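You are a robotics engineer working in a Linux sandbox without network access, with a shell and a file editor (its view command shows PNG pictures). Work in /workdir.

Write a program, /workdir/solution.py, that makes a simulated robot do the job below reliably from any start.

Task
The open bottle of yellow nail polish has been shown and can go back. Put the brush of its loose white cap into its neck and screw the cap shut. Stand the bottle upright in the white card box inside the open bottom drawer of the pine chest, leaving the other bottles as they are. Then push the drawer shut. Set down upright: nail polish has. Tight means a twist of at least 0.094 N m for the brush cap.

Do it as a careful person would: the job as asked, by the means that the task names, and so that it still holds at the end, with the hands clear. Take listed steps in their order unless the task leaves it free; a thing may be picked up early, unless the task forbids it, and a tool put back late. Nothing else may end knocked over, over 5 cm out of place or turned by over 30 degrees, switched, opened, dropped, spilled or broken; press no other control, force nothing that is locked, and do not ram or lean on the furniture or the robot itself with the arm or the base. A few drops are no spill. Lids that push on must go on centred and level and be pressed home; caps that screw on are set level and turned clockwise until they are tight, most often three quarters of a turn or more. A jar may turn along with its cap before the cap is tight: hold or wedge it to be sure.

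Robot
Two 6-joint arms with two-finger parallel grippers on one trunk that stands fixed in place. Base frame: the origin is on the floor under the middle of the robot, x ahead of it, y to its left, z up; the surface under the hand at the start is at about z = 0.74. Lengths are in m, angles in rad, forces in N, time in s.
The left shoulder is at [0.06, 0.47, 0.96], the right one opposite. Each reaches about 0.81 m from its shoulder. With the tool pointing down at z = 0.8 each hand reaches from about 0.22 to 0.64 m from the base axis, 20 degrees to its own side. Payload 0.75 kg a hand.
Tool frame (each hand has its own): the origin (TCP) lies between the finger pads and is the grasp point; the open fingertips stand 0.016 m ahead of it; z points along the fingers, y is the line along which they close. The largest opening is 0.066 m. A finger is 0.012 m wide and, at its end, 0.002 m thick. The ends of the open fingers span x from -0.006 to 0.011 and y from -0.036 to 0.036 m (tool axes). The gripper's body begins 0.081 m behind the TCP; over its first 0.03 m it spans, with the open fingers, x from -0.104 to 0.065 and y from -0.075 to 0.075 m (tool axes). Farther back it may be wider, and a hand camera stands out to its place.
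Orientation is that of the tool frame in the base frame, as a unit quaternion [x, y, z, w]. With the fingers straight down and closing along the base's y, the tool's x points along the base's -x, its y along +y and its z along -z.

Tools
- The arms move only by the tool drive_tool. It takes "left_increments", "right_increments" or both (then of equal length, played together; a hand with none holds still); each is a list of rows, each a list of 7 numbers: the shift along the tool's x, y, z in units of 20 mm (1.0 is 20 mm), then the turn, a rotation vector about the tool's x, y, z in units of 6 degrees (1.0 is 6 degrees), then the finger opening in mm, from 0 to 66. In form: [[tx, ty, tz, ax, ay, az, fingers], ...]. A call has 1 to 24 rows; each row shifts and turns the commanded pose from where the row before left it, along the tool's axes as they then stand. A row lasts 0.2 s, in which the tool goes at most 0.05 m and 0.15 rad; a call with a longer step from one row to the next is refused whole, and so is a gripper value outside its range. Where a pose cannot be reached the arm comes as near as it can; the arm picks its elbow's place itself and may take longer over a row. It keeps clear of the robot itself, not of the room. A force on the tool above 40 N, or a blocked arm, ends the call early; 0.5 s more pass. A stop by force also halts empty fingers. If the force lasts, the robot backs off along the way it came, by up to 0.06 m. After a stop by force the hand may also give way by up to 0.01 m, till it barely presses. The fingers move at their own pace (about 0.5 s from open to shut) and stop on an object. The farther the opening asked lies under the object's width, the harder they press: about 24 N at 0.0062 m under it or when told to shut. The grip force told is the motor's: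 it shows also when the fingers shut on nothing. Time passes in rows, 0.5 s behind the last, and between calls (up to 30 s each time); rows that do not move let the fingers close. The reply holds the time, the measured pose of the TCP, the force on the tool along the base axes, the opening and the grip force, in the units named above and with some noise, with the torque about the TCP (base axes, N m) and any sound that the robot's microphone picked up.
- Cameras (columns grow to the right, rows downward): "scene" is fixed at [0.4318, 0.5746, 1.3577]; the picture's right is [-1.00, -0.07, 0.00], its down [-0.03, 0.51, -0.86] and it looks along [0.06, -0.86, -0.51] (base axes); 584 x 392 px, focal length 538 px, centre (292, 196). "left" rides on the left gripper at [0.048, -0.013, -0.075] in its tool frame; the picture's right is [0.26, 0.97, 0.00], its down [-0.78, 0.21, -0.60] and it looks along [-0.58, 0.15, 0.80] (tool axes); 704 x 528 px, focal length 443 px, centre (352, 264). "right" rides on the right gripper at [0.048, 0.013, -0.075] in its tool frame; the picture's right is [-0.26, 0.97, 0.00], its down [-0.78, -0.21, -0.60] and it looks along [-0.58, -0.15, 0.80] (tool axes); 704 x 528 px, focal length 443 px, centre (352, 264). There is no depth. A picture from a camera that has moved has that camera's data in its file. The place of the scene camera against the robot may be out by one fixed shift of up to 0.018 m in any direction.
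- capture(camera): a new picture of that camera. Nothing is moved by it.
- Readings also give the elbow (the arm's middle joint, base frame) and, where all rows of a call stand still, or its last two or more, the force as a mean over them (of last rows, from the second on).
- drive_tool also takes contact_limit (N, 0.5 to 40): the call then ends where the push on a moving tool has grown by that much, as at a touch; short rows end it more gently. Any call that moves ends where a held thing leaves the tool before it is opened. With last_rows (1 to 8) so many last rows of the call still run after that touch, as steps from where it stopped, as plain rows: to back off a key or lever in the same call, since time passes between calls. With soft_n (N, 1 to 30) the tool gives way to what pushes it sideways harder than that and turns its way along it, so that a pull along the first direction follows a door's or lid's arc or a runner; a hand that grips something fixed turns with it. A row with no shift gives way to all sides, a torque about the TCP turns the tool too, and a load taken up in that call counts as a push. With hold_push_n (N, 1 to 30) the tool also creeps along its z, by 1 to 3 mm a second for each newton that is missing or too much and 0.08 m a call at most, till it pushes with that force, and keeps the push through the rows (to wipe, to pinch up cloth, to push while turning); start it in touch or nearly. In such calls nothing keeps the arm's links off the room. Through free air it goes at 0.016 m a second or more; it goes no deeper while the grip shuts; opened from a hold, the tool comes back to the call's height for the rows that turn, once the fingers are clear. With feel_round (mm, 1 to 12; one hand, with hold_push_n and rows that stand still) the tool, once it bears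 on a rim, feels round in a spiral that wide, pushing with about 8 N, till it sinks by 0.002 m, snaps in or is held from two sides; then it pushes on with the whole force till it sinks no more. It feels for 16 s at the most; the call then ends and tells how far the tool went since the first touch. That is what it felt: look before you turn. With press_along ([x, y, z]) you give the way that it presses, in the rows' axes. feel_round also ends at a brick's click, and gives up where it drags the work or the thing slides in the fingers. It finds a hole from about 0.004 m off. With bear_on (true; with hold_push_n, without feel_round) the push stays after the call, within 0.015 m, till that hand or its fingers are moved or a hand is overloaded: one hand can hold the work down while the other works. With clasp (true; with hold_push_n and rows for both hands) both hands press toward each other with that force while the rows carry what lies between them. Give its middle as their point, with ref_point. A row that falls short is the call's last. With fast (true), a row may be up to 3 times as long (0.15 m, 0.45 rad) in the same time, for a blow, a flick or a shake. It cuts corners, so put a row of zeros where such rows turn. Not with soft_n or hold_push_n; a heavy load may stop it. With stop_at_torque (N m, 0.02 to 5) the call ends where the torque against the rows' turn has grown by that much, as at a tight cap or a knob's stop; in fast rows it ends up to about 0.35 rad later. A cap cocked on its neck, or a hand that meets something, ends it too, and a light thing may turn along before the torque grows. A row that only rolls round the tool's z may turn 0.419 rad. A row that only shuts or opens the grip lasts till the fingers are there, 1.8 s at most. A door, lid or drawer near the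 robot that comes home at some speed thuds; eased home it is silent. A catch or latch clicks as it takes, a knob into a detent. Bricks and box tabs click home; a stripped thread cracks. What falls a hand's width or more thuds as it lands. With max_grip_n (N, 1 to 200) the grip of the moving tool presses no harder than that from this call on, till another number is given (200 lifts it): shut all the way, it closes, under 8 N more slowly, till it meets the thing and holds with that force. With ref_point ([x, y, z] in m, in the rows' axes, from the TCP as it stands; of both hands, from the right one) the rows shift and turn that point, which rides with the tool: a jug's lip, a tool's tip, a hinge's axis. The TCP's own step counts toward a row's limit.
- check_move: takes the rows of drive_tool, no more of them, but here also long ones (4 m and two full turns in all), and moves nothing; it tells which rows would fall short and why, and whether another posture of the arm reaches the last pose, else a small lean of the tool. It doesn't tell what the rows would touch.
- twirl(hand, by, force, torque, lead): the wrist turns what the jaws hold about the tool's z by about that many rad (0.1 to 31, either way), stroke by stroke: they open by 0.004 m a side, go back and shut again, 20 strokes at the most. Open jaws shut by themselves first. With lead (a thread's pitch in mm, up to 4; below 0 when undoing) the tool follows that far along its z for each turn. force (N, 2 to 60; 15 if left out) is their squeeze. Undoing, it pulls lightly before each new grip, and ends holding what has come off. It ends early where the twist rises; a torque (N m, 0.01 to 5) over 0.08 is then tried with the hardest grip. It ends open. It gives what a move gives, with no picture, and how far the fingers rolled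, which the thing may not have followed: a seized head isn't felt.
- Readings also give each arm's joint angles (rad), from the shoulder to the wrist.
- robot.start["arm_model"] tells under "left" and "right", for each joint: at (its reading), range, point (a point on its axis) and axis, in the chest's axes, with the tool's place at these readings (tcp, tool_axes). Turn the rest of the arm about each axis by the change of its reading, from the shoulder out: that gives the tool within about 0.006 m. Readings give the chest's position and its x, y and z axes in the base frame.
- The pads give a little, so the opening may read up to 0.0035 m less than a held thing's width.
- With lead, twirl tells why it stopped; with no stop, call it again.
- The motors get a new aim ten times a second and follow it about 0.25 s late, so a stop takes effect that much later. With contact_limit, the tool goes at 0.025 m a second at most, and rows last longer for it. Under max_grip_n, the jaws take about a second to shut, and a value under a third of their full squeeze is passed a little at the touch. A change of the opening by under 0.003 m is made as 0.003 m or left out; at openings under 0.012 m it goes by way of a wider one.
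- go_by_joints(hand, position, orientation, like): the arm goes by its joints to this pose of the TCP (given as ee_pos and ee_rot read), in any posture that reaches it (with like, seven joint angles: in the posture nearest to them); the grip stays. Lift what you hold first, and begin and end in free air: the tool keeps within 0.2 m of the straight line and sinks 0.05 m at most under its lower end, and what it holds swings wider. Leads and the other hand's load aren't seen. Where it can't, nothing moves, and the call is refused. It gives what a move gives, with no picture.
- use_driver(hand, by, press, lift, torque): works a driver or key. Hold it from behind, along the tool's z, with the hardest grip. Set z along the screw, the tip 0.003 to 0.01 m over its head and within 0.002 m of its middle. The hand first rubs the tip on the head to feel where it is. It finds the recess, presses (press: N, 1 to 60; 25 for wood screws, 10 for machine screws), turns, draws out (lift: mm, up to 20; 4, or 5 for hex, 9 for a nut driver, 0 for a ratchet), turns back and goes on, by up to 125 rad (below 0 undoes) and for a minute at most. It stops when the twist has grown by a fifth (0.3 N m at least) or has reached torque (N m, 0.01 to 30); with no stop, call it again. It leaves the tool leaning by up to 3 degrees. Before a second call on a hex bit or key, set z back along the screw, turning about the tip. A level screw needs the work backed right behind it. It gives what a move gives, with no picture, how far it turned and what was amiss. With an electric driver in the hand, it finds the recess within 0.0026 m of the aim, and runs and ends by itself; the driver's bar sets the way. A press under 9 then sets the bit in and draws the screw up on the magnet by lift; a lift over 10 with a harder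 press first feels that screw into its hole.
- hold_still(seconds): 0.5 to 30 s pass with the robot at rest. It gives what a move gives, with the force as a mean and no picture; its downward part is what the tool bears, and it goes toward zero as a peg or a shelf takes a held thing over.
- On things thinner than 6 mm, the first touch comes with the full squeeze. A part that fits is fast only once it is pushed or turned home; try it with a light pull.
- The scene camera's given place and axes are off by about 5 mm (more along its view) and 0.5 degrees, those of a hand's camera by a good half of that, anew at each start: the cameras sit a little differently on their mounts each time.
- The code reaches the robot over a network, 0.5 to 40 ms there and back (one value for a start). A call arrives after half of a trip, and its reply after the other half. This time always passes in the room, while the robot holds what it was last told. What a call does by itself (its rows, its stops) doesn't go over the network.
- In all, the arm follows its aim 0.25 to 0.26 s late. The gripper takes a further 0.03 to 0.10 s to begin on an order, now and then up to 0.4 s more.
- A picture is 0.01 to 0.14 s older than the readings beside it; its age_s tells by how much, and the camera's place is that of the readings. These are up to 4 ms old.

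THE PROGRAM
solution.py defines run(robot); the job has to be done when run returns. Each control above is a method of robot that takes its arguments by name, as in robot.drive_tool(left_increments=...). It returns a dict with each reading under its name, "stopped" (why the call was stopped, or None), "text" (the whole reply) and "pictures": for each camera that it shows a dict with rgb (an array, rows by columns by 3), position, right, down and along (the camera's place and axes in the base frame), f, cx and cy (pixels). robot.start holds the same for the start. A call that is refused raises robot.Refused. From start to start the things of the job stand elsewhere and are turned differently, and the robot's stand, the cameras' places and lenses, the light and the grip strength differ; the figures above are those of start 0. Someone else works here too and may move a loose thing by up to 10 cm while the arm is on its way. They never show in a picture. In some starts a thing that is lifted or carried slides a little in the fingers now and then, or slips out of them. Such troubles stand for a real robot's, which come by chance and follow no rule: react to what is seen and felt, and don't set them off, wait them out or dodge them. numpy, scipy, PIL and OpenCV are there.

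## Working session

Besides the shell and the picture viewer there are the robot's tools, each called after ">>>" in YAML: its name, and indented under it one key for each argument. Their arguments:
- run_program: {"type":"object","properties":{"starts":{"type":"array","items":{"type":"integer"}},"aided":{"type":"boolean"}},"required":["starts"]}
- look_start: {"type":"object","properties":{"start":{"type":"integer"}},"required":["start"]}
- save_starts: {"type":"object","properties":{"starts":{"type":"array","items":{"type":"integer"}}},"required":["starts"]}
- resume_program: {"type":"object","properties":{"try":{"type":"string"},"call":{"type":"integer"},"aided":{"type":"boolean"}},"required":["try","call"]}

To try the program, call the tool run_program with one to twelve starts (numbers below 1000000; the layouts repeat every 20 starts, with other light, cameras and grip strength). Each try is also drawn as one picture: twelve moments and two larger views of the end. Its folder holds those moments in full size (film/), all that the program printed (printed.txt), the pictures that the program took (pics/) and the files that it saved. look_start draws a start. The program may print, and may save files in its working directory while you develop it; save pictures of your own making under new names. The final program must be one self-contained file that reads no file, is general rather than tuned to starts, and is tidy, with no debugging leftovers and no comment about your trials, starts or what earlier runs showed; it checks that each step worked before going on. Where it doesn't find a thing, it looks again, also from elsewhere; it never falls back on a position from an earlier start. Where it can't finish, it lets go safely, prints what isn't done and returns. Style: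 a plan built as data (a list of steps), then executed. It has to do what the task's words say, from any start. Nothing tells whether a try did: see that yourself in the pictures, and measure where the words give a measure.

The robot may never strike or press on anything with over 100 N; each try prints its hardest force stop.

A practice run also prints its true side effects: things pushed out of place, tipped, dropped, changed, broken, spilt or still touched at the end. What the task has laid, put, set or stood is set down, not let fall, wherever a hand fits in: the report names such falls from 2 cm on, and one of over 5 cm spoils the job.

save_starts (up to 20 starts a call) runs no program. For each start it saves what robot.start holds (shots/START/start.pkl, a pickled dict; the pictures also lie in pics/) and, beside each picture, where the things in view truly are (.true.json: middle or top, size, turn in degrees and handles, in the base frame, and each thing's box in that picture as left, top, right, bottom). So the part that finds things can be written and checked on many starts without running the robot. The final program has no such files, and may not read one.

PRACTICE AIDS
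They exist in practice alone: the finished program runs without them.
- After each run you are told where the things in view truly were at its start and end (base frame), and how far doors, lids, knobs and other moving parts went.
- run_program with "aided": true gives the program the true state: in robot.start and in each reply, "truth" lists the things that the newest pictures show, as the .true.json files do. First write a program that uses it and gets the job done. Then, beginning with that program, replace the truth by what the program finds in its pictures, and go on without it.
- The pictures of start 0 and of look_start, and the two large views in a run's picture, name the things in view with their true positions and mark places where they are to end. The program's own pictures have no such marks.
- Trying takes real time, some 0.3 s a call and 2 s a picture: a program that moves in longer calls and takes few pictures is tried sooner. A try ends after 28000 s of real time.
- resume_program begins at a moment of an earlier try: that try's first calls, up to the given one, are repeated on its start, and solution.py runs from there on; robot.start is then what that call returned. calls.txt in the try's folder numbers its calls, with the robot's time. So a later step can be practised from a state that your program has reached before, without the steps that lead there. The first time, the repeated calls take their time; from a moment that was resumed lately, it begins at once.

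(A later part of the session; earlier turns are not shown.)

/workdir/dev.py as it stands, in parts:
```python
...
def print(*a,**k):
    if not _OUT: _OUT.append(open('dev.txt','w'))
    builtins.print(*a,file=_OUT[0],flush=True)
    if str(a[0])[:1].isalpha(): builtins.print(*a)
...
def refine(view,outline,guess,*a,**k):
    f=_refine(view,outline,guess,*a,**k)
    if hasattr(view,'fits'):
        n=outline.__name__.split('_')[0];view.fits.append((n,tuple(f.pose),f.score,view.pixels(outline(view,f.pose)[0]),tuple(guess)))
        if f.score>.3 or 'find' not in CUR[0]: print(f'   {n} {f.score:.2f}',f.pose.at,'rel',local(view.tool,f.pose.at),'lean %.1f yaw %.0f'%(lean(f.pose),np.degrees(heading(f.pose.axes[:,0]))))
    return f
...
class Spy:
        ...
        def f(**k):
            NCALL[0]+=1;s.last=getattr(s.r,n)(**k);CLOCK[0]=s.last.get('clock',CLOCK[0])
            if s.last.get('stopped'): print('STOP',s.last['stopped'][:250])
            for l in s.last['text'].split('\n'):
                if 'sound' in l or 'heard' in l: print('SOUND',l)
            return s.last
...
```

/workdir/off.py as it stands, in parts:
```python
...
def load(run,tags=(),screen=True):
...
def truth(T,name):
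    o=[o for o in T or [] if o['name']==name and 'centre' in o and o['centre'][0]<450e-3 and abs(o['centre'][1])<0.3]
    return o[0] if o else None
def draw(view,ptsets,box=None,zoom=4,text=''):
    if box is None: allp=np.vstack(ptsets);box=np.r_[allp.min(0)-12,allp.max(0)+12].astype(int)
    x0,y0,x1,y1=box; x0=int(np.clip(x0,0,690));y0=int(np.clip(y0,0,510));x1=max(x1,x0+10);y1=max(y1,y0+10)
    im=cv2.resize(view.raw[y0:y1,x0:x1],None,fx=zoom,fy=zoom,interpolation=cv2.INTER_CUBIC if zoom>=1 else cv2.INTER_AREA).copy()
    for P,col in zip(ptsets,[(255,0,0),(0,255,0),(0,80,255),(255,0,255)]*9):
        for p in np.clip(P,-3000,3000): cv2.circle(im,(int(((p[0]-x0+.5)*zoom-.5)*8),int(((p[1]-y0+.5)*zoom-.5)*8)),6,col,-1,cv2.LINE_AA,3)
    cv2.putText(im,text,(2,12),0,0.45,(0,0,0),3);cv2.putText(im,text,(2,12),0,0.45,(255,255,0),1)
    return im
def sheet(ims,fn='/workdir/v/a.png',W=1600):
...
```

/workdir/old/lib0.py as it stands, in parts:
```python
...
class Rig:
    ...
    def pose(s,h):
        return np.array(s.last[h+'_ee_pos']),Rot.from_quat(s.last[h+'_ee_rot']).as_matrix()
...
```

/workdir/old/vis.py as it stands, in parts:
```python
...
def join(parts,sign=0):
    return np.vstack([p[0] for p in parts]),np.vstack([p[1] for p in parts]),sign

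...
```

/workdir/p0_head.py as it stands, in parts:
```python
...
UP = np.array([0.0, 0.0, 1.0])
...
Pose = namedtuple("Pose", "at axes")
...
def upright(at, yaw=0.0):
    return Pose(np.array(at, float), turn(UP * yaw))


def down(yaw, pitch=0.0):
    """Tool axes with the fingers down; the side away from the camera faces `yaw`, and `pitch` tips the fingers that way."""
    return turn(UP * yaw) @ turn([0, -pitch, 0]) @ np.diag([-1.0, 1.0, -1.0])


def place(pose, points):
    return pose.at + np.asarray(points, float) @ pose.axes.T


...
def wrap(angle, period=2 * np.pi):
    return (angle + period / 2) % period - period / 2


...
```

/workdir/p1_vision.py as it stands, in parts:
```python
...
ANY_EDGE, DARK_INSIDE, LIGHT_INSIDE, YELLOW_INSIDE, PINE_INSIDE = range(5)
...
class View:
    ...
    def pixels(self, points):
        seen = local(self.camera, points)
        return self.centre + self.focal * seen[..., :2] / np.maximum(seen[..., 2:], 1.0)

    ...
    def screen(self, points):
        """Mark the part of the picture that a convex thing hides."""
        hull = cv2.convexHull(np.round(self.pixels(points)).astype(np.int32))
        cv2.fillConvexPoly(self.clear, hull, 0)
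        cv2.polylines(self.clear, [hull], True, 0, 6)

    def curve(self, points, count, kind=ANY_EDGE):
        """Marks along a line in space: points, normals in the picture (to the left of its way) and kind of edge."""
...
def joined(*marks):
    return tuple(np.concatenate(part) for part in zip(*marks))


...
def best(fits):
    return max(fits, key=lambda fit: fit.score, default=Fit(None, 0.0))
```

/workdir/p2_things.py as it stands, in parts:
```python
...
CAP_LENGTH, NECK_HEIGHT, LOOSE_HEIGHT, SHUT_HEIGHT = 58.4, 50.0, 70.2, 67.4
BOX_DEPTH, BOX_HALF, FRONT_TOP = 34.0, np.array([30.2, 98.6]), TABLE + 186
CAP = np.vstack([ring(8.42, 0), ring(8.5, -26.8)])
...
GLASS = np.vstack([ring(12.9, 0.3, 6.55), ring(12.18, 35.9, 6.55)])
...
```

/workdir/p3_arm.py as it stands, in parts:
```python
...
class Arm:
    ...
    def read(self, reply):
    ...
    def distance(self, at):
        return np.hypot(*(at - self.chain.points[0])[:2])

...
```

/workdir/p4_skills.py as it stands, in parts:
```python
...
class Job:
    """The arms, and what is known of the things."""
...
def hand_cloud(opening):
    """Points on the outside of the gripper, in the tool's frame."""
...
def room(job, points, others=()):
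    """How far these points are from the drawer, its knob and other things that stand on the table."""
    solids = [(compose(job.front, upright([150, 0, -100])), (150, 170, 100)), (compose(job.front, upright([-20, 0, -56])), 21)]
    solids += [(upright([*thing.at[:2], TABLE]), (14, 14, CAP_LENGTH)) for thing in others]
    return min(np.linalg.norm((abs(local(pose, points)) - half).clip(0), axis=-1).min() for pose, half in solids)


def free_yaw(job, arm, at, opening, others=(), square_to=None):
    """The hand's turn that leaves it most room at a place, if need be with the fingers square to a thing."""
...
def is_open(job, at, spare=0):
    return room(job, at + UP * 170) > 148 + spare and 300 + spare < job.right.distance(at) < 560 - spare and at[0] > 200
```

```bash
cd /workdir && sed -n '/== 4/,$p' runs/020_start7/dev.txt | cut -c1-200 | grep -v "^   " | head -230
```

```text
== 4 pick up the cap: call 28 t 35.8
 look 8 call 32 r [323.1   4.2 862.6] yaw 61 w 44.1 skew [-2.2  0.5  2.1] F [ 4.3  7.6 -0.2] Tz 0.02 | B[277 -81 765] y40.0 t0 C[330   0 769] y-90.0 t0
  settle 0 [1.3 1.2 2.9] -> [1.3 1.2 2.9] [ -3   3 -35  -4 -15   1  -2   3  -4   2  -3   2]
 look 9 call 35 r [324.6   1.  830.4] yaw 61 w 44.1 skew [-2.4  0.1  2.1] F [-4.6 -7.3 -0.7] Tz 0.00 | B[277 -81 765] y40.0 t0 C[330   0 769] y-90.0 t0
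  settle 7 [0.7 0.4 2.4] -> [-0.1  0.4  0.9] [ -3   4 -35  -6 -13  -3  -2   3  -3  -3  -3   2]
 look 10 call 45 r [325.8   1.4 791.1] yaw 61 w 44.1 skew [-2.5  0.2  2.1] F [ 1.7  2.6 -1. ] Tz -0.02 | B[277 -81 765] y40.0 t0 C[330   0 769] y-90.0 t0
  settle 8 [ 1.1  0.7 -0.7] -> [ 0.3  0.2 -1. ] [ -2   5 -35  -6 -12   1  -1   3  -3   2  -3   3]
 look 11 call 55 r [326.5   1.9 791.5] yaw 61 w 44.1 skew [-2.2 -0.2  2.1] F [ -5.3 -10.4  -0.2] Tz 0.00 | B[277 -81 765] y40.0 t0 C[330   0 769] y-90.0 t0
 look 12 call 59 r [325.5   2.2 857.3] yaw 61 w 16.7 skew [-2.1 -0.1  2.1] F [ 4.   6.4 -3.3] Tz 0.04 | B[277 -81 765] y40.0 t0 C[329   0 835] y-90.0 t1
== 5 put the brush into the neck: call 59 t 73.7
 look 13 call 63 r [270.1 -76.7 867.1] yaw 62 w 16.7 skew [-2.1 -0.1  2.1] F [4.2 6.  1. ] Tz 0.00 | B[277 -81 765] y40.0 t0 C[274 -79 845] y-89.0 t0
  settle 0 [0.4 0.4 0.6] -> [0.4 0.4 0.6] [ -1   6 -44  -7 -10   2  -1   3  -6   1  -2   3]
 look 14 call 66 r [273.4 -78.5 857.8] yaw 62 w 16.7 skew [-2.1 -0.1  2.1] F [-0.8 -3.2 -3.1] Tz 0.04 | B[277 -81 765] y40.0 t0 C[277 -80 835] y-89.0 t0
  settle 11 [ 1.  -0.9 -1. ] -> [ 0.3 -0.2 -1.2] [ -3   5 -44  -6 -10   3  -4   3  -3   4  -2   3]
 look 15 call 80 r [273.8 -78.2 845.2] yaw 62 w 16.7 skew [-2.1 -0.1  2.1] F [ 4.9  8.5 -0.6] Tz -0.03 | B[277 -81 765] y40.0 t0 C[277 -80 823] y-89.0 t0
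  settle 5 [ 0.4  0.9 -0.2] -> [-0.2  0.2  0.8] [ -3   2 -44  -6 -10   3  -4   3  -2   2  -2   3]
 look 16 call 88 r [274.4 -78.6 833.4] yaw 61 w 16.7 skew [-2.1 -0.1  2.1] F [ 6.3 11.8 -0.9] Tz -0.02 | B[277 -81 765] y40.0 t0 C[278 -80 811] y-89.0 t1
  settle 2 [-0.1  1.7 -0.5] -> [-0.2  0.2 -0. ] [ -3   2 -44  -3 -10   3  -4   3  -2   2  -2   3]
 look 17 call 93 r [274.2 -78.7 820.9] yaw 61 w 16.7 skew [-2.1 -0.1  2.1] F [ 5.1 10.8 -0.8] Tz -0.03 | B[277 -80 765] y40.0 t0 C[277 -80 798] y-89.0 t1
  settle 7 [0.3 1.  0.8] -> [0.1 0.3 0.6] [ -2   4 -44  -4 -14   3  -4   2  -4   2  -2   3]
 look 18 call 103 r [274.7 -78.1 813.6] yaw 61 w 16.7 skew [-2.1 -0.1  2.1] F [ 4.1  7.8 -1.6] Tz -0.02 | B[277 -80 765] y40.0 t0 C[278 -80 791] y-89.0 t0
 look 19 call 107 r [274.9 -77.8 804. ] yaw 61 w 43.7 skew [-2.1 -0.1  2.1] F [-0.4 -0.2 -1.6] Tz -0.03 | B[277 -79 765] y41.0 t0 C[277 -79 781] y-89.0 t0
== 6 make room around the bottle: call 107 t 131.9
== 7 screw the cap down: call 107 t 131.9
  settle 2 [-0.6 -1.4  0.3] -> [-0.1  0.   0.1] [ -3   4 -44  -5 -14   3  -4   2  -2   5  -2   3]
 look 20 call 113 r [274.3 -76.8 802.6] yaw -138 w 43.7 skew [-2.1 -0.1  2.1] F [-1.8 -2.  -1.4] Tz -0.03 | B[277 -79 765] y41.0 t0 C[277 -79 781] y-89.0 t0
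  settle 2 [ 1.   1.1 -0.3] -> [-0.2 -0.2 -0.4] [ -4   4 -44  -5 -14   3  -4   2   1   6  -2   3]
 look 21 call 117 r [275.5 -75.5 802.7] yaw -138 w 43.7 skew [-2.1 -0.1  2.1] F [ 1.   0.7 -1.5] Tz -0.01 | B[277 -79 765] y41.0 t0 C[277 -79 781] y-89.0 t0
  roll lag 10 Tz 0.13 w 16.7 [ 2.6  5.3 11.6] B[278 -81 765] y33.0 t0 C[278 -81 780] y111.0 t0
 look 22 call 122 r [274.8 -78.9 801.4] yaw 62 w 16.7 skew [-2.1 -0.1  2.1] F [ 2.8  4.2 11. ] Tz 0.12 | B[278 -81 765] y33.0 t0 C[278 -81 780] y111.0 t0
  roll lag 11 Tz 0.04 w 16.7 [0.8 1.4 9.9] B[277 -85 765] y15.0 t0 C[277 -85 779] y-49.0 t0
 look 23 call 126 r [274.4 -80.4 800.3] yaw -99 w 16.7 skew [-2.1 -0.1  2.1] F [1.6 1.4 9. ] Tz 0.00 | B[277 -85 765] y15.0 t0 C[277 -85 779] y-50.0 t0
== 8 lift the bottle: call 127 t 162.4
 look 24 call 130 r [274.5 -82.  813.5] yaw -99 w 16.7 skew [-2.1 -0.1  2.1] F [ 4.7  8.1 -1.9] Tz -0.06 | B[277 -86 778] y15.0 t1 C[277 -86 792] y-50.0 t1
  settle 0 [1.2 0.  0.2] -> [1.2 0.  0.2] [ -4   4 -44  -7 -12   3  -4   2   1   3  -1   3]
 look 25 call 135 r [299.    0.1 950. ] yaw 158 w 16.7 skew [-2.1 -0.1  2.1] F [ -7.2 -12.7  -5.8] Tz 0.01 | B[301  -3 914] y-89.0 t0 C[301  -3 929] y-154.0 t0
== 9 hold the bottle with the left hand: call 135 t 178.0
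  settle 1 [ 0.4 -0.5  5.3] -> [ 1.  -0.   0.8] [ -4   3 -33   1 -13   7  -6   5  -5   4  -4   5]
 look 26 call 140 l [296.4  96.6 932.1] yaw 90 w 65.9 skew [0. 0. 0.] F [0.1 1.1 1.1] Tz 0.02 | B[302  -3 915] y-89.0 t0 C[302  -3 930] y-154.0 t0
  settle 0 [ 0.2 -0.3  2.2] -> [ 0.2 -0.3  2.2] [ -4   4 -33   0 -13   7  -6   7  -5   2  -4   5]
 look 27 call 143 l [314.2  51.  915.2] yaw 90 w 65.9 skew [2.6 0.2 0. ] F [ 2.8 -3.5 -3.2] Tz 0.20 | B[302  -3 915] y-89.0 t0 C[302  -3 929] y-154.0 t0
  settle 1 [ 0.  -0.5  2.5] -> [ 0.1 -0.6  0.4] [ -4   4 -33  -2 -18   7  -6   8  -4   1  -4   3]
== 10 tighten the cap: call 146 t 195.5
  roll lag 8 Tz 0.06 w 16.7 [10.7 19.   8.3] B[303  -4 914] y-90.0 t0 C[303  -4 928] y-159.0 t0
  roll lag 10 Tz 0.06 w 16.7 [ 9.3 18.   6.5] B[303  -4 914] y-90.0 t0 C[303  -4 928] y-165.0 t0
  roll lag 6 Tz 0.06 w 16.7 [10.5 18.5  7.8] B[303  -3 914] y-90.0 t0 C[303  -3 928] y-171.0 t0
  roll lag 4 Tz 0.06 w 16.7 [10.2 18.2  6.9] B[303  -3 914] y-90.0 t0 C[303  -3 928] y-177.0 t0
  roll lag 11 Tz 0.08 w 16.7 [5.6 9.6 2. ] B[303  -3 914] y-90.0 t0 C[303  -3 928] y178.0 t0
  roll lag 10 Tz 0.03 w 16.7 [ 8.  12.5  4.8] B[303  -3 914] y-90.0 t0 C[303  -3 928] y172.0 t0
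  roll lag 9 Tz 0.07 w 16.7 [ 5.1 11.6  4.2] B[303  -3 914] y-90.0 t0 C[303  -3 927] y166.0 t0
  roll lag 10 Tz 0.04 w 16.7 [-0.5  1.5 -0.3] B[303  -3 914] y-90.0 t0 C[303  -3 927] y161.0 t0
  roll lag 9 Tz 0.05 w 16.7 [5.1 9.6 1.3] B[303  -3 914] y-90.0 t0 C[303  -3 927] y155.0 t0
  roll lag 7 Tz 0.05 w 16.7 [ 2.   3.9 -0.2] B[303  -3 914] y-90.0 t0 C[303  -3 928] y149.0 t0
  roll lag 7 Tz 0.07 w 16.7 [1.8 3.2 0.5] B[303  -3 914] y-90.0 t0 C[303  -3 928] y144.0 t0
  roll lag 8 Tz 0.06 w 16.7 [ 7.3 13.8  4.9] B[303  -3 914] y-90.0 t0 C[303  -3 928] y138.0 t0
  roll lag 10 Tz 0.06 w 16.7 [1.3 4.  1. ] B[303  -3 914] y-90.0 t0 C[303  -3 927] y132.0 t0
  roll lag 13 Tz 0.08 w 16.7 [ 0.6  2.6 -0.3] B[303  -3 914] y-90.0 t0 C[303  -3 927] y127.0 t0
  roll lag 8 Tz 0.04 w 16.7 [ 1.   2.5 -0.5] B[303  -3 914] y-90.0 t0 C[303  -3 928] y121.0 t0
  roll lag 9 Tz 0.03 w 16.7 [ -6.8 -11.4  -5.8] B[303  -3 914] y-90.0 t0 C[303  -3 928] y115.0 t0
  roll lag 6 Tz 0.02 w 16.7 [-1.9 -4.5 -2.3] B[303  -4 914] y-90.0 t0 C[303  -3 928] y109.0 t0
  roll lag 7 Tz 0.05 w 16.7 [-2.3 -5.3 -2.9] B[303  -4 914] y-90.0 t0 C[303  -3 928] y103.0 t0
  roll lag 7 Tz 0.05 w 16.7 [4.4 9.3 2.6] B[303  -4 914] y-90.0 t0 C[303  -3 928] y98.0 t0
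  roll lag 12 Tz 0.06 w 16.7 [ 1.9  3.8 -0.7] B[303  -4 914] y-90.0 t0 C[303  -4 928] y92.0 t0
  roll lag 8 Tz 0.08 w 16.7 [3.2 7.3 1.9] B[303  -4 914] y-90.0 t0 C[303  -4 928] y86.0 t0
  roll lag 17 Tz 0.04 w 16.7 [0.9 3.3 1. ] B[303  -4 914] y-90.0 t0 C[303  -4 928] y81.0 t0
  roll lag 13 Tz 0.10 w 16.7 [-0.2  0.7 -1. ] B[303  -4 914] y-90.0 t0 C[303  -4 928] y75.0 t0
  roll lag 13 Tz 0.10 w 16.7 [1.4 2.8 0.7] B[303  -4 914] y-90.0 t0 C[303  -4 928] y70.0 t0
  roll lag 19 Tz 0.17 w 16.7 [0.6 3.4 0.8] B[303  -4 915] y-90.0 t0 C[303  -4 928] y64.0 t0
  roll lag 24 Tz 0.21 w 16.7 [0.8 3.9 0.6] B[303  -4 915] y-90.0 t0 C[303  -4 928] y59.0 t0
  roll lag 22 Tz 0.26 w 16.7 [-0.2 -1.4 -1.4] B[303  -4 915] y-90.0 t0 C[303  -4 928] y53.0 t0
  roll lag 26 Tz 0.28 w 16.7 [-5.4 -9.9 -3.8] B[303  -4 915] y-91.0 t0 C[303  -4 928] y49.0 t0
== 11 take the bottle back: call 174 t 226.6
 look 28 call 177 r [298.3  -0.3 949.1] yaw -2 w 43.9 skew [-2.1 -0.1  2.1] F [-0.8 -0.5 -0.6] Tz 0.04 | B[303  -4 915] y-91.0 t0 C[303  -4 928] y49.0 t0
  settle 4 [0.1 1.5 3.4] -> [ 0.   0.2 -0.2] [ -4   5 -44  -7 -23   3  -4   2   1   6   0   7]
 look 29 call 185 r [298.2  -0.2 949.2] yaw -180 w 43.9 skew [-2.1 -0.1  2.1] F [-1.8 -2.9 -3.2] Tz -0.03 | B[303  -4 915] y-91.0 t0 C[303  -4 928] y49.0 t0
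  settle 2 [ 2.2 -0.1 -0.4] -> [-0.2  0.4  0. ] [ -3   5 -44  -7 -23   3  -4   2   0   6   0   7]
 look 30 call 189 r [300.6  -0.7 948.9] yaw -179 w 43.9 skew [-2.1 -0.1  2.1] F [-2.3 -2.  -3.1] Tz -0.04 | B[303  -4 915] y-91.0 t0 C[303  -4 928] y49.0 t0
 look 31 call 196 r [300.8  -0.5 951.6] yaw -179 w 16.7 skew [-2.1 -0.1  2.1] F [-2.5 -5.  -0.2] Tz -0.02 | B[303  -3 917] y-91.0 t2 C[303  -4 930] y49.0 t2
== 12 stand the bottle in the card box: call 196 t 258.1
  settle 4 [-2.2 -0.9  5.4] -> [-0.4 -0.4 -2.2] [ -2   5 -44 -14 -14  15  -4   2  -7   3   2   7]
 look 32 call 204 r [ 538.5 -178.6 1019.3] yaw -179 w 16.7 skew [-2.1 -0.1  2.1] F [11.8  6.9  7.1] Tz 0.04 | B[ 539 -179  983] y-91.0 t5 C[ 538 -180  996] y50.0 t5
  settle 0 [-0.   0.3  1.5] -> [-0.   0.3  1.5] [ -2   5 -44 -18 -14  18  -4   2  -9   3   2   7]
 look 33 call 207 r [ 538.6 -179.2  947.9] yaw -179 w 16.7 skew [-2.1 -0.1  2.1] F [-17.5 -10.8  -7.4] Tz -0.01 | B[ 537 -181  912] y-91.0 t2 C[ 537 -181  926] y50.0 t2
  settle 2 [ 0.5 -0.5  5.5] -> [ 0.7 -0.5 -1.2] [ -2   5 -44 -18 -10  23  -4   2 -11   3   2   7]
 look 34 call 212 r [ 538.  -178.6  904.7] yaw -179 w 16.7 skew [-2.1 -0.1  2.1] F [-3.3 -2.8 -0.1] Tz 0.02 | B[ 537 -180  869] y-90.0 t2 C[ 537 -181  882] y50.0 t2
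  settle 0 [ 0.6 -0.   1.5] -> [ 0.6 -0.   1.5] [ -2   5 -44 -18 -10  23  -4   2 -11   3   2   7]
 look 35 call 215 r [ 538.1 -179.1  867.2] yaw -179 w 16.7 skew [-2.1 -0.1  2.1] F [-16.8  -9.9  -3.4] Tz -0.02 | 
 look 36 call 220 r [ 537.4 -177.7  908.6] yaw -178 w 29.6 skew [-2.1 -0.1  2.1] F [-7.6 -5.9 -6.7] Tz 0.04 | 
== 13 push the drawer shut: call 221 t 299.4
  settle 1 [-0.9 -1.9 -6.5] -> [ 0.5 -0.9 -0.7] [ -2   5 -43 -12 -10  20  -2   5 -10   1  -2   5]
 look 37 call 229 r [ 431.3 -308.4  880.9] yaw 1 w 0.0 skew [-2.1 -0.1  2.1] F [ 5.4  4.4 -5.5] Tz -0.01 | 
  8 [ 8.1 -0.1  3.2] [-8.4 -4.8  6.9]
  16 [16.7  0.9  4.3] [-8.9 -5.   6.8]
  24 [24.5  0.9  4.3] [-8.2 -4.9  6.9]
  32 [30.1  0.4  3.7] [-21.9  -7.8   9.6]
  40 [37.9  0.7  3.3] [-20.4  -7.4   8.8]
  48 [46.3  0.5  3.2] [-21.   -7.9   8.4]
  56 [54.9  0.8  3.2] [-21.   -7.9   9.9]
  64 [62.4  0.6  3. ] [-20.6  -6.8   8.4]
  72 [70.6  0.5  3.1] [-21.6  -7.5   9.5]
  80 [79.8  1.3  2.2] [-21.7  -6.7   9.2]
  88 [86.1  1.3  2.5] [-23.   -7.2   8.3]
  96 [94.2  1.5  2.4] [-22.7  -8.4   8.9]
  104 [103.5   1.4   2. ] [-22.7  -7.5   8.3]
  112 [110.1   1.6   2. ] [-22.7  -7.3   8.6]
  120 [119.5   1.8   1.6] [-22.3  -7.6   9. ]
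  128 [127.3   1.9   1.4] [-22.7  -6.9   8.3]
  136 [135.2   2.2   1.1] [-22.6  -7.5   8.8]
  144 [143.7   3.5   0.2] [-23.1  -7.8   7.6]
  152 [151.6   3.5   0.3] [-23.1  -7.5   8.7]
  160 [159.8   3.3  -0. ] [-24.1  -8.9   8.1]
  168 [167.8   3.7   0.2] [-23.6  -7.3   8.1]
  176 [175.9   3.5   0.1] [-23.8  -7.6   9.1]
  184 [183.9   4.   -0.3] [-25.   -8.6   7.8]
  192 [192.2   4.2  -0.6] [-23.7  -6.7  10.3]
  200 [200.    4.5  -0.9] [-24.5  -8.6   8.7]
  208 [208.5   4.3  -1. ] [-25.3  -7.8   8. ]
  216 [217.2   4.6  -1. ] [-25.8  -8.    8. ]
  224 [225.    4.7  -1.2] [-25.5  -7.6   8. ]
  232 [233.3   4.8  -1.3] [-25.   -7.7   8.5]
  240 [241.5   5.3  -1.6] [-27.4  -8.5   8.5]
  248 [249.9   5.1  -1.6] [-26.7  -8.1   8.2]
  256 [258.    5.1  -1.8] [-26.8  -8.3   9.1]
  264 [266.6   5.4  -2.2] [-27.4  -9.5   7.3]
  272 [274.3   5.2  -2.1] [-27.2  -8.1   7.9]
STOP stopped in row 4 (right hand): the force on the tool passed its limit at 40 N (the readings are from after the stop); the commanded pose is now the measured one
SOUND heard: thud
CRASH in shut_drawer     ~~~~~~~~~~^^^^^^
  File "solution.py", line 446, in drive
  File "solution.py", line 411, in read
<run_path>.Stopped: the right hand was stopped: stopped in row 4 (right hand): the force on the tool passed its limit at 40 N (the readings are from after the stop); the commanded pose is now the meas

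END call 264 t 363.2
```

```bash
cd /workdir && cat > t1.py <<'E'
from off import *
vs=load('020_start7',('stand_in_box','find_berth'))
ims=[]
for v in vs:
    P=[f[3] for f in v.e['fits']]
    ims.append(draw(v,P,(0,0,704,528),0.75,v.tag+' '+' '.join('%s %.2f'%(f[0],f[2]) for f in v.e['fits'])))
sheet(ims)
E
python t1.py; sed -n '/== 12/,/== 13/p' runs/020_start7/dev.txt | cut -c1-170; ls shots/0 shots/0/pics; python -c "
import json;d=json.load(open('shots/0/pics/000_scene.true.json'))
for o in (d if isinstance(d,list) else d.get('things',d)): print(str(o)[:260])"
```

```text
== 12 stand the bottle in the card box: call 196 t 258.1
  settle 4 [-2.2 -0.9  5.4] -> [-0.4 -0.4 -2.2] [ -2   5 -44 -14 -14  15  -4   2  -7   3   2   7]
 look 32 call 204 r [ 538.5 -178.6 1019.3] yaw -179 w 16.7 skew [-2.1 -0.1  2.1] F [11.8  6.9  7.1] Tz 0.04 | B[ 539 -179  983] y-91.0 t5 C[ 538 -180  996] y50.0 t5
   cap 0.92 [ 537.9 -179.7 1028.6] rel [-0.1  0.7 -9.3] lean 5.3 yaw -63
   box 0.51 [ 538.1 -189.3  834.3] rel [-11.4  19.9 183.9] lean 0.1 yaw -2
  settle 0 [-0.   0.3  1.5] -> [-0.   0.3  1.5] [ -2   5 -44 -18 -14  18  -4   2  -9   3   2   7]
 look 33 call 207 r [ 538.6 -179.2  947.9] yaw -179 w 16.7 skew [-2.1 -0.1  2.1] F [-17.5 -10.8  -7.4] Tz -0.01 | B[ 537 -181  912] y-91.0 t2 C[ 537 -181  926] y50.0 t2
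   cap 0.90 [ 538.5 -179.9  957.1] rel [-0.2  0.6 -9.2] lean 1.6 yaw -63
   box 0.47 [ 536.9 -188.8  835. ] rel [ -1.2  10.  112.9] lean 0.1 yaw -2
  settle 2 [ 0.5 -0.5  5.5] -> [ 0.7 -0.5 -1.2] [ -2   5 -44 -18 -10  23  -4   2 -11   3   2   7]
 look 34 call 212 r [ 538.  -178.6  904.7] yaw -179 w 16.7 skew [-2.1 -0.1  2.1] F [-3.3 -2.8 -0.1] Tz 0.02 | B[ 537 -180  869] y-90.0 t2 C[ 537 -181  882] y50.0 t2
   cap 0.87 [ 538.  -179.3  914. ] rel [-0.1  0.7 -9.3] lean 1.8 yaw -64
   box 0.46 [ 536.4 -190.5  835.7] rel [-1.  12.3 69. ] lean 0.1 yaw -3
  settle 0 [ 0.6 -0.   1.5] -> [ 0.6 -0.   1.5] [ -2   5 -44 -18 -10  23  -4   2 -11   3   2   7]
 look 35 call 215 r [ 538.1 -179.1  867.2] yaw -179 w 16.7 skew [-2.1 -0.1  2.1] F [-16.8  -9.9  -3.4] Tz -0.02 | 
   cap 0.79 [ 538.  -179.8  876.6] rel [-0.1  0.6 -9.4] lean 1.6 yaw -63
 look 36 call 220 r [ 537.4 -177.7  908.6] yaw -178 w 29.6 skew [-2.1 -0.1  2.1] F [-7.6 -5.9 -6.7] Tz 0.04 | 
   cap 0.94 [ 538.5 -178.7  872.5] rel [ 1.3  0.3 36.1] lean 0.8 yaw -0
== 13 push the drawer shut: call 221 t 299.4
shots/0:
pics
start.pkl

shots/0/pics:
000_left.json
000_left.png
000_left.true.json
000_right.json
000_right.png
000_right.true.json
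000_scene.json
000_scene.png
000_scene.true.json
{'name': 'nail polish bottle', 'centre': [0.3, -0.036, 0.765], 'size': [0.026, 0.026, 0.05], 'yaw': 10.0, 'tilt': 0, 'foot_top_z': [0.74, 0.79], 'box': [392, 309, 413, 342]}
{'name': 'bottom drawer', 'centre': [0.643, -0.248, 0.831], 'handles': [[0.455, -0.248, 0.87]], 'moves': 'slides', 'axis': [-1.0, 0.0, 0.0], 'now': 0.253, 'shut_open': [0.0, 0.27], 'box': [117, 139, 312, 296]}
{'name': 'brush cap', 'centre': [0.33, 0.0, 0.769], 'size': [0.018, 0.018, 0.058], 'yaw': -90.0, 'tilt': 0, 'foot_top_z': [0.74, 0.798], 'box': [379, 320, 392, 354]}
{'name': 'swatch plate', 'centre': [0.45, 0.04, 0.745], 'size': [0.085, 0.04, 0.01], 'yaw': -90.0, 'tilt': 0, 'foot_top_z': [0.74, 0.75], 'box': [285, 345, 316, 392]}
{'name': 'brush cap', 'centre': [0.517, -0.279, 0.84], 'size': [0.018, 0.018, 0.058], 'yaw': -94.0, 'tilt': 0, 'foot_top_z': [0.811, 0.869], 'box': [270, 180, 279, 198]}
{'name': 'buffing block', 'centre': [0.53, 0.04, 0.752], 'size': [0.09, 0.025, 0.025], 'yaw': -86.0, 'tilt': 0, 'foot_top_z': [0.74, 0.765], 'box': [233, 332, 256, 392]}
{'name': 'brush cap', 'centre': [0.545, -0.271, 0.84], 'size': [0.018, 0.018, 0.058], 'yaw': -94.0, 'tilt': 0, 'foot_top_z': [0.811, 0.869], 'box': [254, 182, 264, 200]}
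{'name': 'nail polish bottle', 'centre': [0.517, -0.279, 0.827], 'size': [0.026, 0.026, 0.05], 'yaw': -94.0, 'tilt': 0, 'foot_top_z': [0.802, 0.852], 'box': [267, 195, 278, 217]}
{'name': 'brush cap', 'centre': [0.545, -0.362, 0.836], 'size': [0.017, 0.017, 0.059], 'yaw': -60.0, 'tilt': 0, 'foot_top_z': [0.807, 0.866], 'box': [261, 162, 269, 179]}
{'name': 'nail polish bottle', 'centre': [0.545, -0.271, 0.827], 'size': [0.026, 0.026, 0.05], 'yaw': -94.0, 'tilt': 0, 'foot_top_z': [0.802, 0.852], 'box': [252, 195, 268, 217]}
{'name': 'brush cap', 'centre': [0.616, -0.122, 0.843], 'size': [0.018, 0.018, 0.072], 'yaw': -70.0, 'tilt': 0, 'foot_top_z': [0.807, 0.879], 'box': [197, 220, 208, 225]}
{'name': 'card box', 'centre': [0.535, -0.202, 0.818], 'size': [0.196, 0.062, 0.036], 'yaw': -93.0, 'tilt': 0, 'foot_top_z': [0.8, 0.836], 'box': [240, 191, 275, 227]}
{'name': 'brush cap', 'centre': [0.601, -0.153, 0.843], 'size': [0.018, 0.018, 0.072], 'yaw': -105.0, 'tilt': 0, 'foot_top_z': [0.807, 0.879], 'box': [210, 210, 222, 225]}
{'name': 'brush cap', 'centre': [0.592, -0.266, 0.843], 'size': [0.018, 0.018, 0.072], 'yaw': -98.0, 'tilt': 0, 'foot_top_z': [0.807, 0.879], 'box': [228, 178, 239, 202]}
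{'name': 'brush cap', 'centre': [0.581, -0.319, 0.833], 'size': [0.025, 0.026, 0.051], 'yaw': -120.0, 'tilt': 0, 'foot_top_z': [0.807, 0.858], 'box': [237, 174, 251, 191]}
{'name': 'brush cap', 'centre': [0.589, -0.294, 0.833], 'size': [0.025, 0.026, 0.053], 'yaw': -50.0, 'tilt': 0, 'foot_top_z': [0.807, 0.86], 'box': [237, 179, 245, 197]}
```

View /workdir/v/a.png

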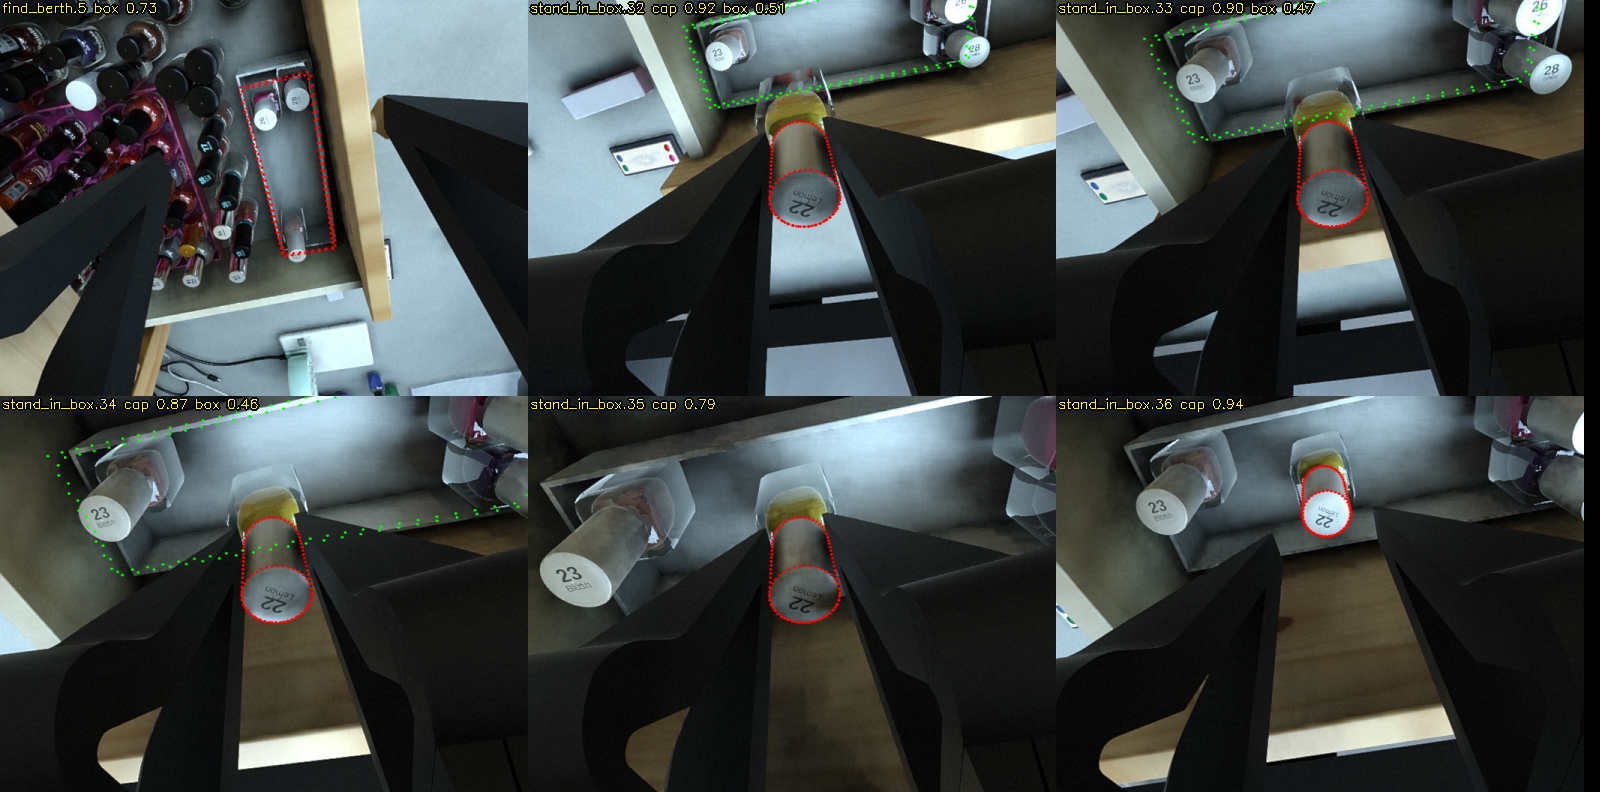

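```bash
cd /workdir && cat > t1.py <<'E'
from off import *
def box_outline(view, pose):
    corners = np.array([[-1, -1, 0], [-1, 1, 0], [1, 1, 0], [1, -1, 0], [-1, -1, 0]])
    rims = place(pose, corners * [*BOX_HALF, 0]), place(pose, corners[::-1] * [*BOX_HALF - 2.1, 0])
    return joined(*[view.curve(rim[i:i + 2], 20, LIGHT_INSIDE) for rim in rims for i in range(4)])
ims=[]
for run in ('020_start7','020_start2'):
  for v in load(run,('stand_in_box','find_berth')):
    F={f[0]:f for f in v.e['fits']}
    if 'box' not in F: continue
    g=Pose(*F['box'][1])
    if 'cap' in F:
        c=Pose(*F['cap'][1]);v.screen(place(c,CAP));v.screen(place(c,GLASS-UP*SHUT_HEIGHT))
    gs=[Pose(place(g,[0,y,0]),g.axes) for y in range(-24,25,4)]
    fits=[refine(v,box_outline,x,[10,10,6,.01,.01,.05],(4,3,3,2,2)) for x in gs]
    print(v.tag,[('%.2f'%f.score,int(f.pose.at[1])) for f in fits])
    f=best(fits);print(f.pose.at,[o['centre'] for o in v.truth if o['name']=='card box'])
    ims.append(draw(v,[v.pixels(box_outline(v,f.pose)[0])],(0,0,704,400) if 'berth' in v.tag else (100,0,704,260),1.3 ,v.tag+' %.2f'%f.score))
sheet(ims,W=1850)
E
python t1.py
cat > t2.py <<'E'
from off import *
import types
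exec(open('p3_arm.py').read());exec(open('p4_skills.py').read())
for s in range(20):
    T=[]
    for c in('scene','left','right'):
        d=json.load(open(f'shots/{s}/pics/000_{c}.true.json'));T+=d if isinstance(d,list) else d.get('things',d)
    st=pickle.load(open(f'shots/{s}/start.pkl','rb'))
    b=truth(T,'nail polish bottle');c=truth(T,'brush cap');d=[o for o in T if o['name']=='bottom drawer'][0];k=np.array(d['handles'][0])*1000
    job=Job(types.SimpleNamespace(start=st));job.front=upright([k[0]+22,k[1],926]);B=upright([*np.array(b['centre'][:2])*1000,740],np.radians(b['yaw']));C=upright([*np.array(c['centre'][:2])*1000,798])
    r=lambda at,op,*a:(lambda y:'%4d/%2d'%(np.degrees(wrap(y)),room(job,place(Pose(at,down(y)),hand_cloud(op)),*a[:1])))(free_yaw(job,job.right,at,op,*a))
    print(s,'front',job.front.at[:2],d['now'],'B',B.at[:2],'C',C.at[:2],'dR %d %d dL %d %d'%tuple(a.distance(t.at) for a in(job.right,job.left) for t in(C,B)),'cap',r(C.at-UP*10,44,[B]),'ins',r(B.at+UP*60,44),'body',r(B.at+UP*33,52,[],B),'open',is_open(job,B.at))
E
python t2.py
```

```text
find_berth.5 [('0.54', -211), ('0.51', -209), ('0.58', -206), ('0.83', -199), ('0.83', -199), ('0.60', -193), ('0.59', -189), ('0.55', -184), ('0.57', -178), ('0.56', -178), ('0.51', -173), ('0.55', -169), ('0.52', -165)]
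[ 537.17 -199.45  833.48] []
stand_in_box.32 [('0.34', -213), ('0.34', -208), ('0.34', -205), ('0.71', -199), ('0.55', -198), ('0.46', -194), ('0.44', -189), ('0.34', -185), ('0.33', -181), ('0.34', -178), ('0.37', -172), ('0.31', -169), ('0.46', -166)]
[ 537.98 -199.37  836.  ] []
stand_in_box.33 [('0.34', -212), ('0.34', -208), ('0.35', -204), ('0.65', -199), ('0.32', -195), ('0.39', -192), ('0.33', -188), ('0.31', -185), ('0.29', -180), ('0.29', -176), ('0.33', -172), ('0.29', -169), ('0.29', -164)]
[ 536.75 -199.55  835.84] [[0.535, -0.202, 0.818]]
stand_in_box.34 [('0.33', -214), ('0.38', -209), ('0.33', -205), ('0.42', -203), ('0.62', -199), ('0.42', -195), ('0.32', -191), ('0.29', -186), ('0.26', -182), ('0.26', -178), ('0.30', -175), ('0.29', -169), ('0.26', -166)]
[ 536.07 -199.61  836.14] [[0.535, -0.202, 0.818]]
find_berth.5 [('0.47', -172), ('0.49', -167), ('0.48', -163), ('0.50', -160), ('0.56', -155), ('0.66', -151), ('0.81', -148), ('0.81', -148), ('0.57', -139), ('0.55', -137), ('0.56', -132), ('0.52', -127), ('0.51', -126)]
[ 486.02 -148.45  832.01] []
0 front [ 477. -248.] 0.253 B [300. -36.] C [330.   0.] dR 541 495 dL 542 560 cap   53/29 ins   61/102 body  100/102 open True
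1 front [ 477. -248.] 0.253 B [233.  -9.] C [330.   0.] dR 542 492 dL 541 509 cap   60/41 ins   69/177 body   99/174 open True
2 front [ 427. -198.] 0.253 B [275.  90.] C [280.  50.] dR 564 599 dL 473 436 cap   96/25 ins   69/113 body   34/113 open False
3 front [ 427. -248.] 0.253 B [323. -94.] C [280.   0.] dR 519 458 dL 519 622 cap   64/50 ins   48/30 body -158/33 open False
4 front [ 477. -298.] 0.253 B [231. -69.] C [330. -50.] dR 499 435 dL 585 565 cap   57/46 ins   66/175 body   55/173 open True
5 front [ 477. -197.] 0.253 B [389. -50.] C [330.  50.] dR 586 533 dL 499 615 cap   62/56 ins  139/22 body  152/17 open False
6 front [ 477. -247.] 0.253 B [398. -26.] C [330.   0.] dR 541 557 dL 542 600 cap   16/30 ins   18/30 body  153/27 open False
7 front [ 477. -248.] 0.253 B [277. -81.] C [330.   0.] dR 541 445 dL 542 592 cap   60/65 ins   60/121 body   40/106 open True
8 front [ 477. -248.] 0.253 B [ 378. -119.] C [330.   0.] dR 542 473 dL 541 669 cap   60/72 ins  139/30 body  137/28 open False
9 front [ 477. -248.] 0.253 B [261.  -3.] C [330.   0.] dR 542 508 dL 542 513 cap   28/31 ins   66/153 body   46/149 open TrueTraceback (most recent call last):
  File "/workdir/t2.py", line 10, in <module>
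    job=Job(types.SimpleNamespace(start=st));job.front=upright([k[0]+22,k[1],926]);B=upright([*np.array(b['centre'][:2])*1000,740],np.radians(b['yaw']));C=upright([*np.array(c['centre'][:2])*1000,798])
                                                                                                                                                                              ~^^^^^^^^^^
TypeError: 'NoneType' object is not subscriptable
```

View /workdir/v/a.png

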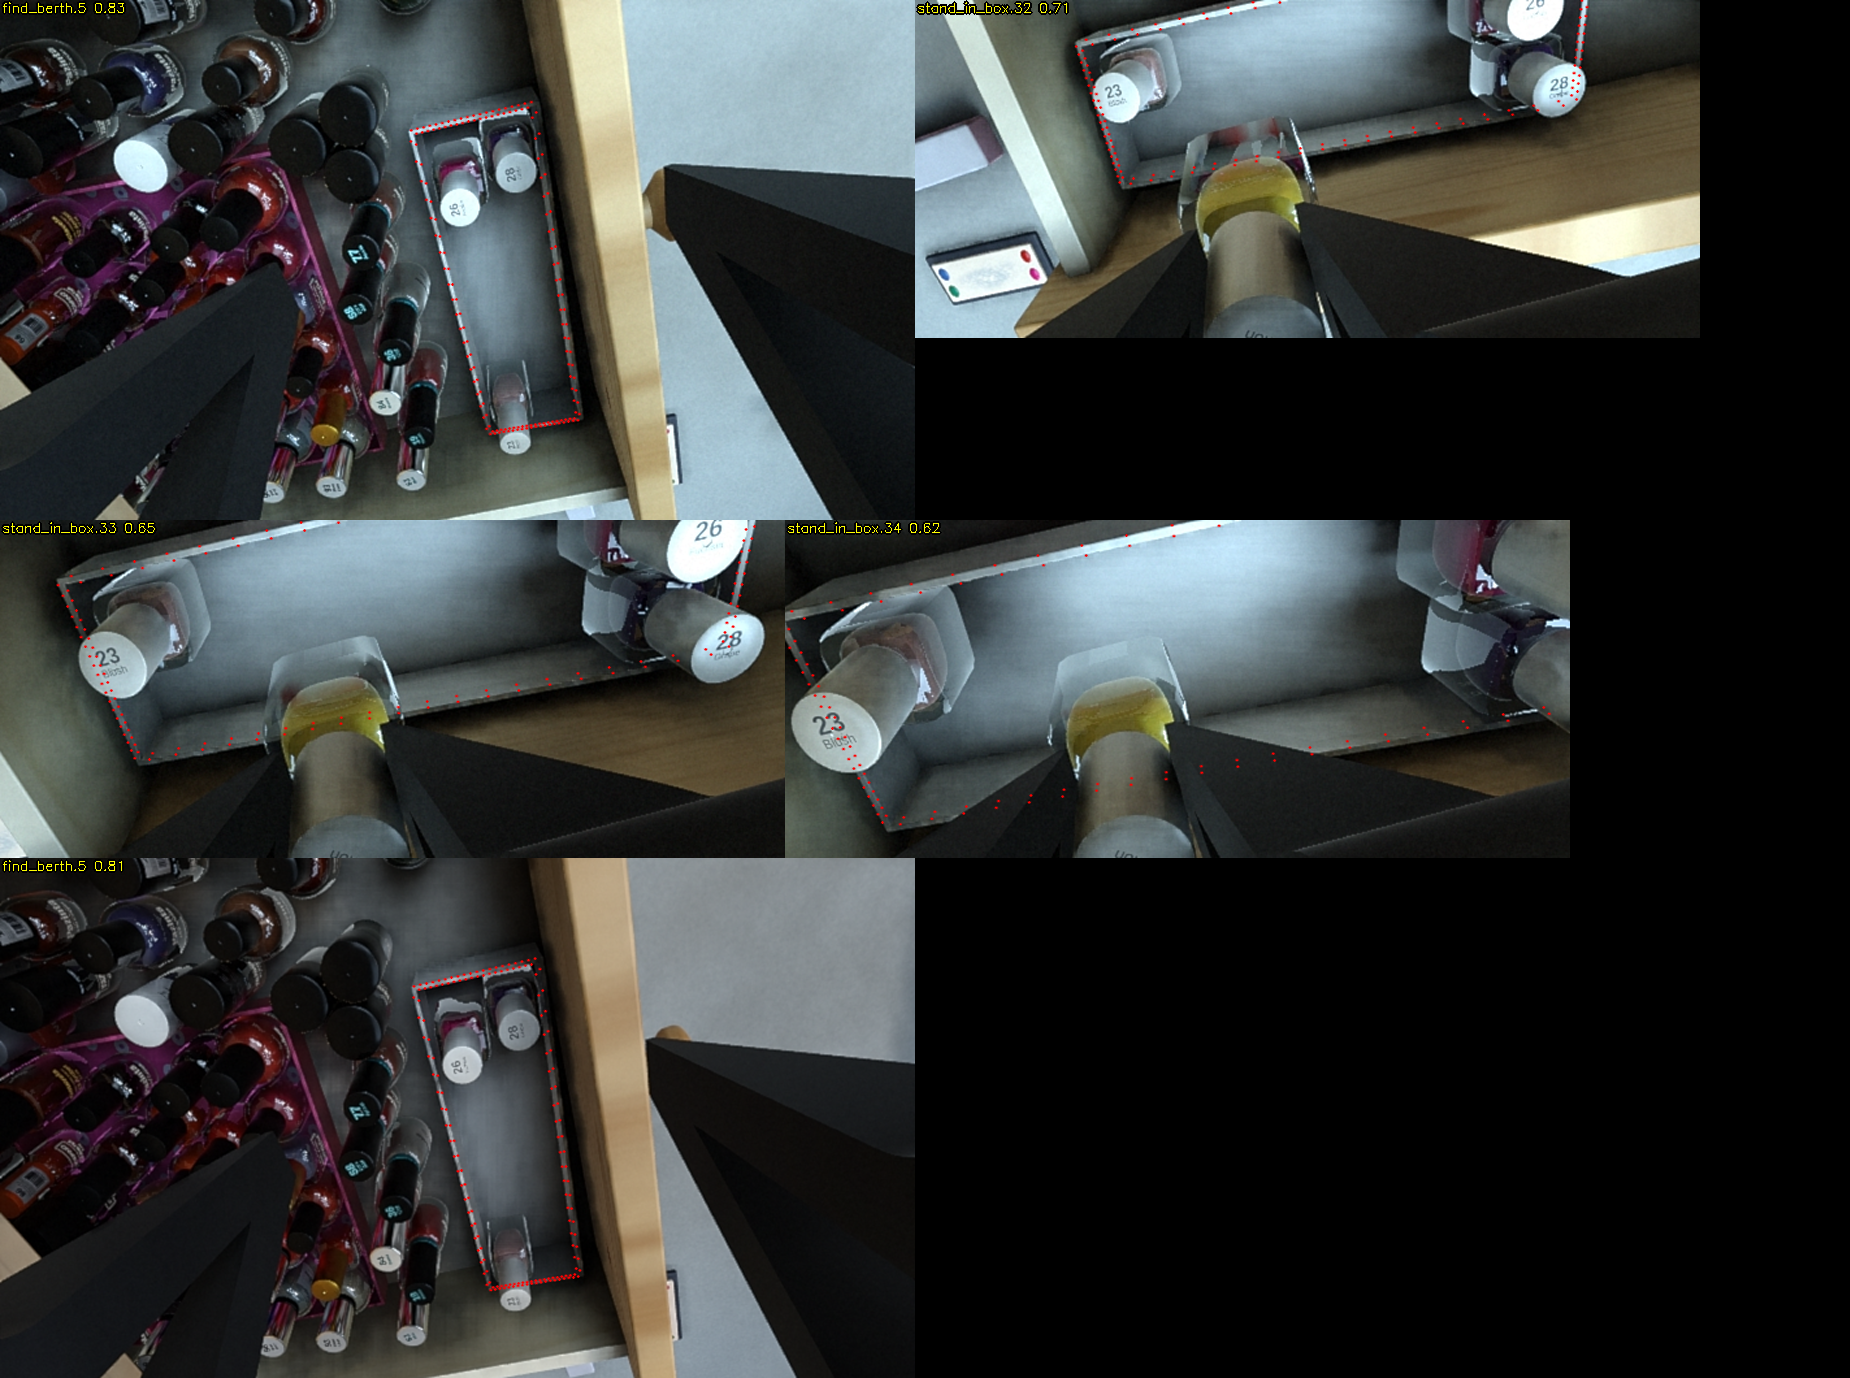

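```bash
cd /workdir && sed -i "s/C=upright(\[\*np.array(c\['centre'\]\[:2\])\*1000,798\])/C=upright([k[0]-125,k[1]+248,798])/; s/range(20)/range(10,20)/" t2.py && python t2.py; python -c "
import pickle
for s in range(0,20,4):
    st=pickle.load(open(f'/workdir/shots/{s}/start.pkl','rb'));print(s,[k for k in st if k not in('pictures','arm_model')][:30] if s==0 else '',st['left_ee_pos'],st['right_ee_pos'])
"; grep -n "grip" runs/020_start7/calls.txt | head -3; ls runs/020_start7; tail -30 runs/020_start7/printed.txt | cut -c1-200
```

```text
10 front [ 427. -248.] 0.253 B [351.   4.] C [280.   0.] dR 518 556 dL 518 549 cap   30/31 ins   58/32 body   17/34 open False
11 front [ 477. -248.] 0.253 B [ 393. -141.] C [330.   0.] dR 542 468 dL 542 695 cap   60/91 ins  143/16 body -173/14 open False
12 front [ 477. -247.] 0.253 B [327. -74.] C [330.   1.] dR 542 477 dL 541 605 cap   60/34 ins   56/73 body   49/76 open True
13 front [ 477. -298.] 0.253 B [ 290. -136.] C [330. -50.] dR 498 405 dL 585 648 cap   57/64 ins   55/110 body   89/112 open True
14 front [ 477. -248.] 0.253 B [210. -57.] C [330.   0.] dR 541 439 dL 542 548 cap   60/80 ins   70/188 body   47/189 open True
15 front [ 477. -248.] 0.253 B [413. -40.] C [330.   0.] dR 541 556 dL 542 620 cap   60/34 ins  103/26 body  105/25 open False
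16 front [ 427. -248.] 0.253 B [346.  25.] C [280.   0.] dR 518 571 dL 518 528 cap   48/31 ins   59/51 body   76/61 open False
17 front [ 477. -248.] 0.253 B [ 347. -137.] C [330.   0.] dR 542 439 dL 542 671 cap   60/85 ins   49/35 body  108/50 open False
18 front [ 427. -247.] 0.253 B [ 275. -115.] C [280.   1.] dR 519 414 dL 518 623 cap   64/71 ins   58/74 body   90/76 open True
19 front [ 477. -298.] 0.253 B [ 245. -128.] C [330. -50.] dR 499 388 dL 585 625 cap   57/69 ins   61/153 body   70/152 open True
0 ['stopped', 'text', 'clock', 'left_ee_pos', 'left_ee_rot', 'left_ft_force', 'left_torque', 'left_grip_width', 'left_grasp_force', 'left_joint angles', 'left_elbow', 'right_ee_pos', 'right_ee_rot', 'right_ft_force', 'right_torque', 'right_grip_width', 'right_grasp_force', 'right_joint angles', 'right_elbow', 'chest position', 'chest axes'] [0.3535, 0.0222, 0.9835] [0.3259, -0.262, 1.0559]
4  [0.3534, 0.0201, 0.984] [0.3602, -0.3345, 1.0977]
8  [0.3535, 0.0161, 1.0038] [0.325, -0.2639, 1.0569]
12  [0.2896, 0.0174, 1.0352] [0.3921, -0.324, 1.0314]
16  [0.3484, 0.0615, 1.0336] [0.3475, -0.2332, 1.0642]
calls.txt
dev.txt
film
film.png
job0.pkl
job10.pkl
job107.pkl
job127.pkl
job135.pkl
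job146.pkl
job174.pkl
job19.pkl
job196.pkl
job22.pkl
job221.pkl
job28.pkl
job59.pkl
log.pkl
pics
printed.txt
solution.py
STOP stopped in row 4 (right hand): the force on the tool passed its limit at 40 N (the readings are from after the stop); the commanded pose is now the measured one
SOUND heard: thud
CRASH in shut_drawer     ~~~~~~~~~~^^^^^^
  File "solution.py", line 446, in drive
    self.read(self.robot.drive_tool(**{f"{self.hand}_increments": increments}, **options))
    ~~~~~~~~~^^^^^^^^^^^^^^^^^^^^^^^^^^^^^^^^^^^^^^^^^^^^^^^^^^^^^^^^^^^^^^^^^^^^^^^^^^^^^
  File "solution.py", line 411, in read
    raise Stopped(f"the {self.hand} hand was stopped: {reply['stopped']}")
<run_path>.Stopped: the right hand was stopped: stopped in row 4 (right hand): the force on the tool passed its limit at 40 N (the readings are from after the stop); the commanded pose is now the meas

END call 264 t 363.2
```

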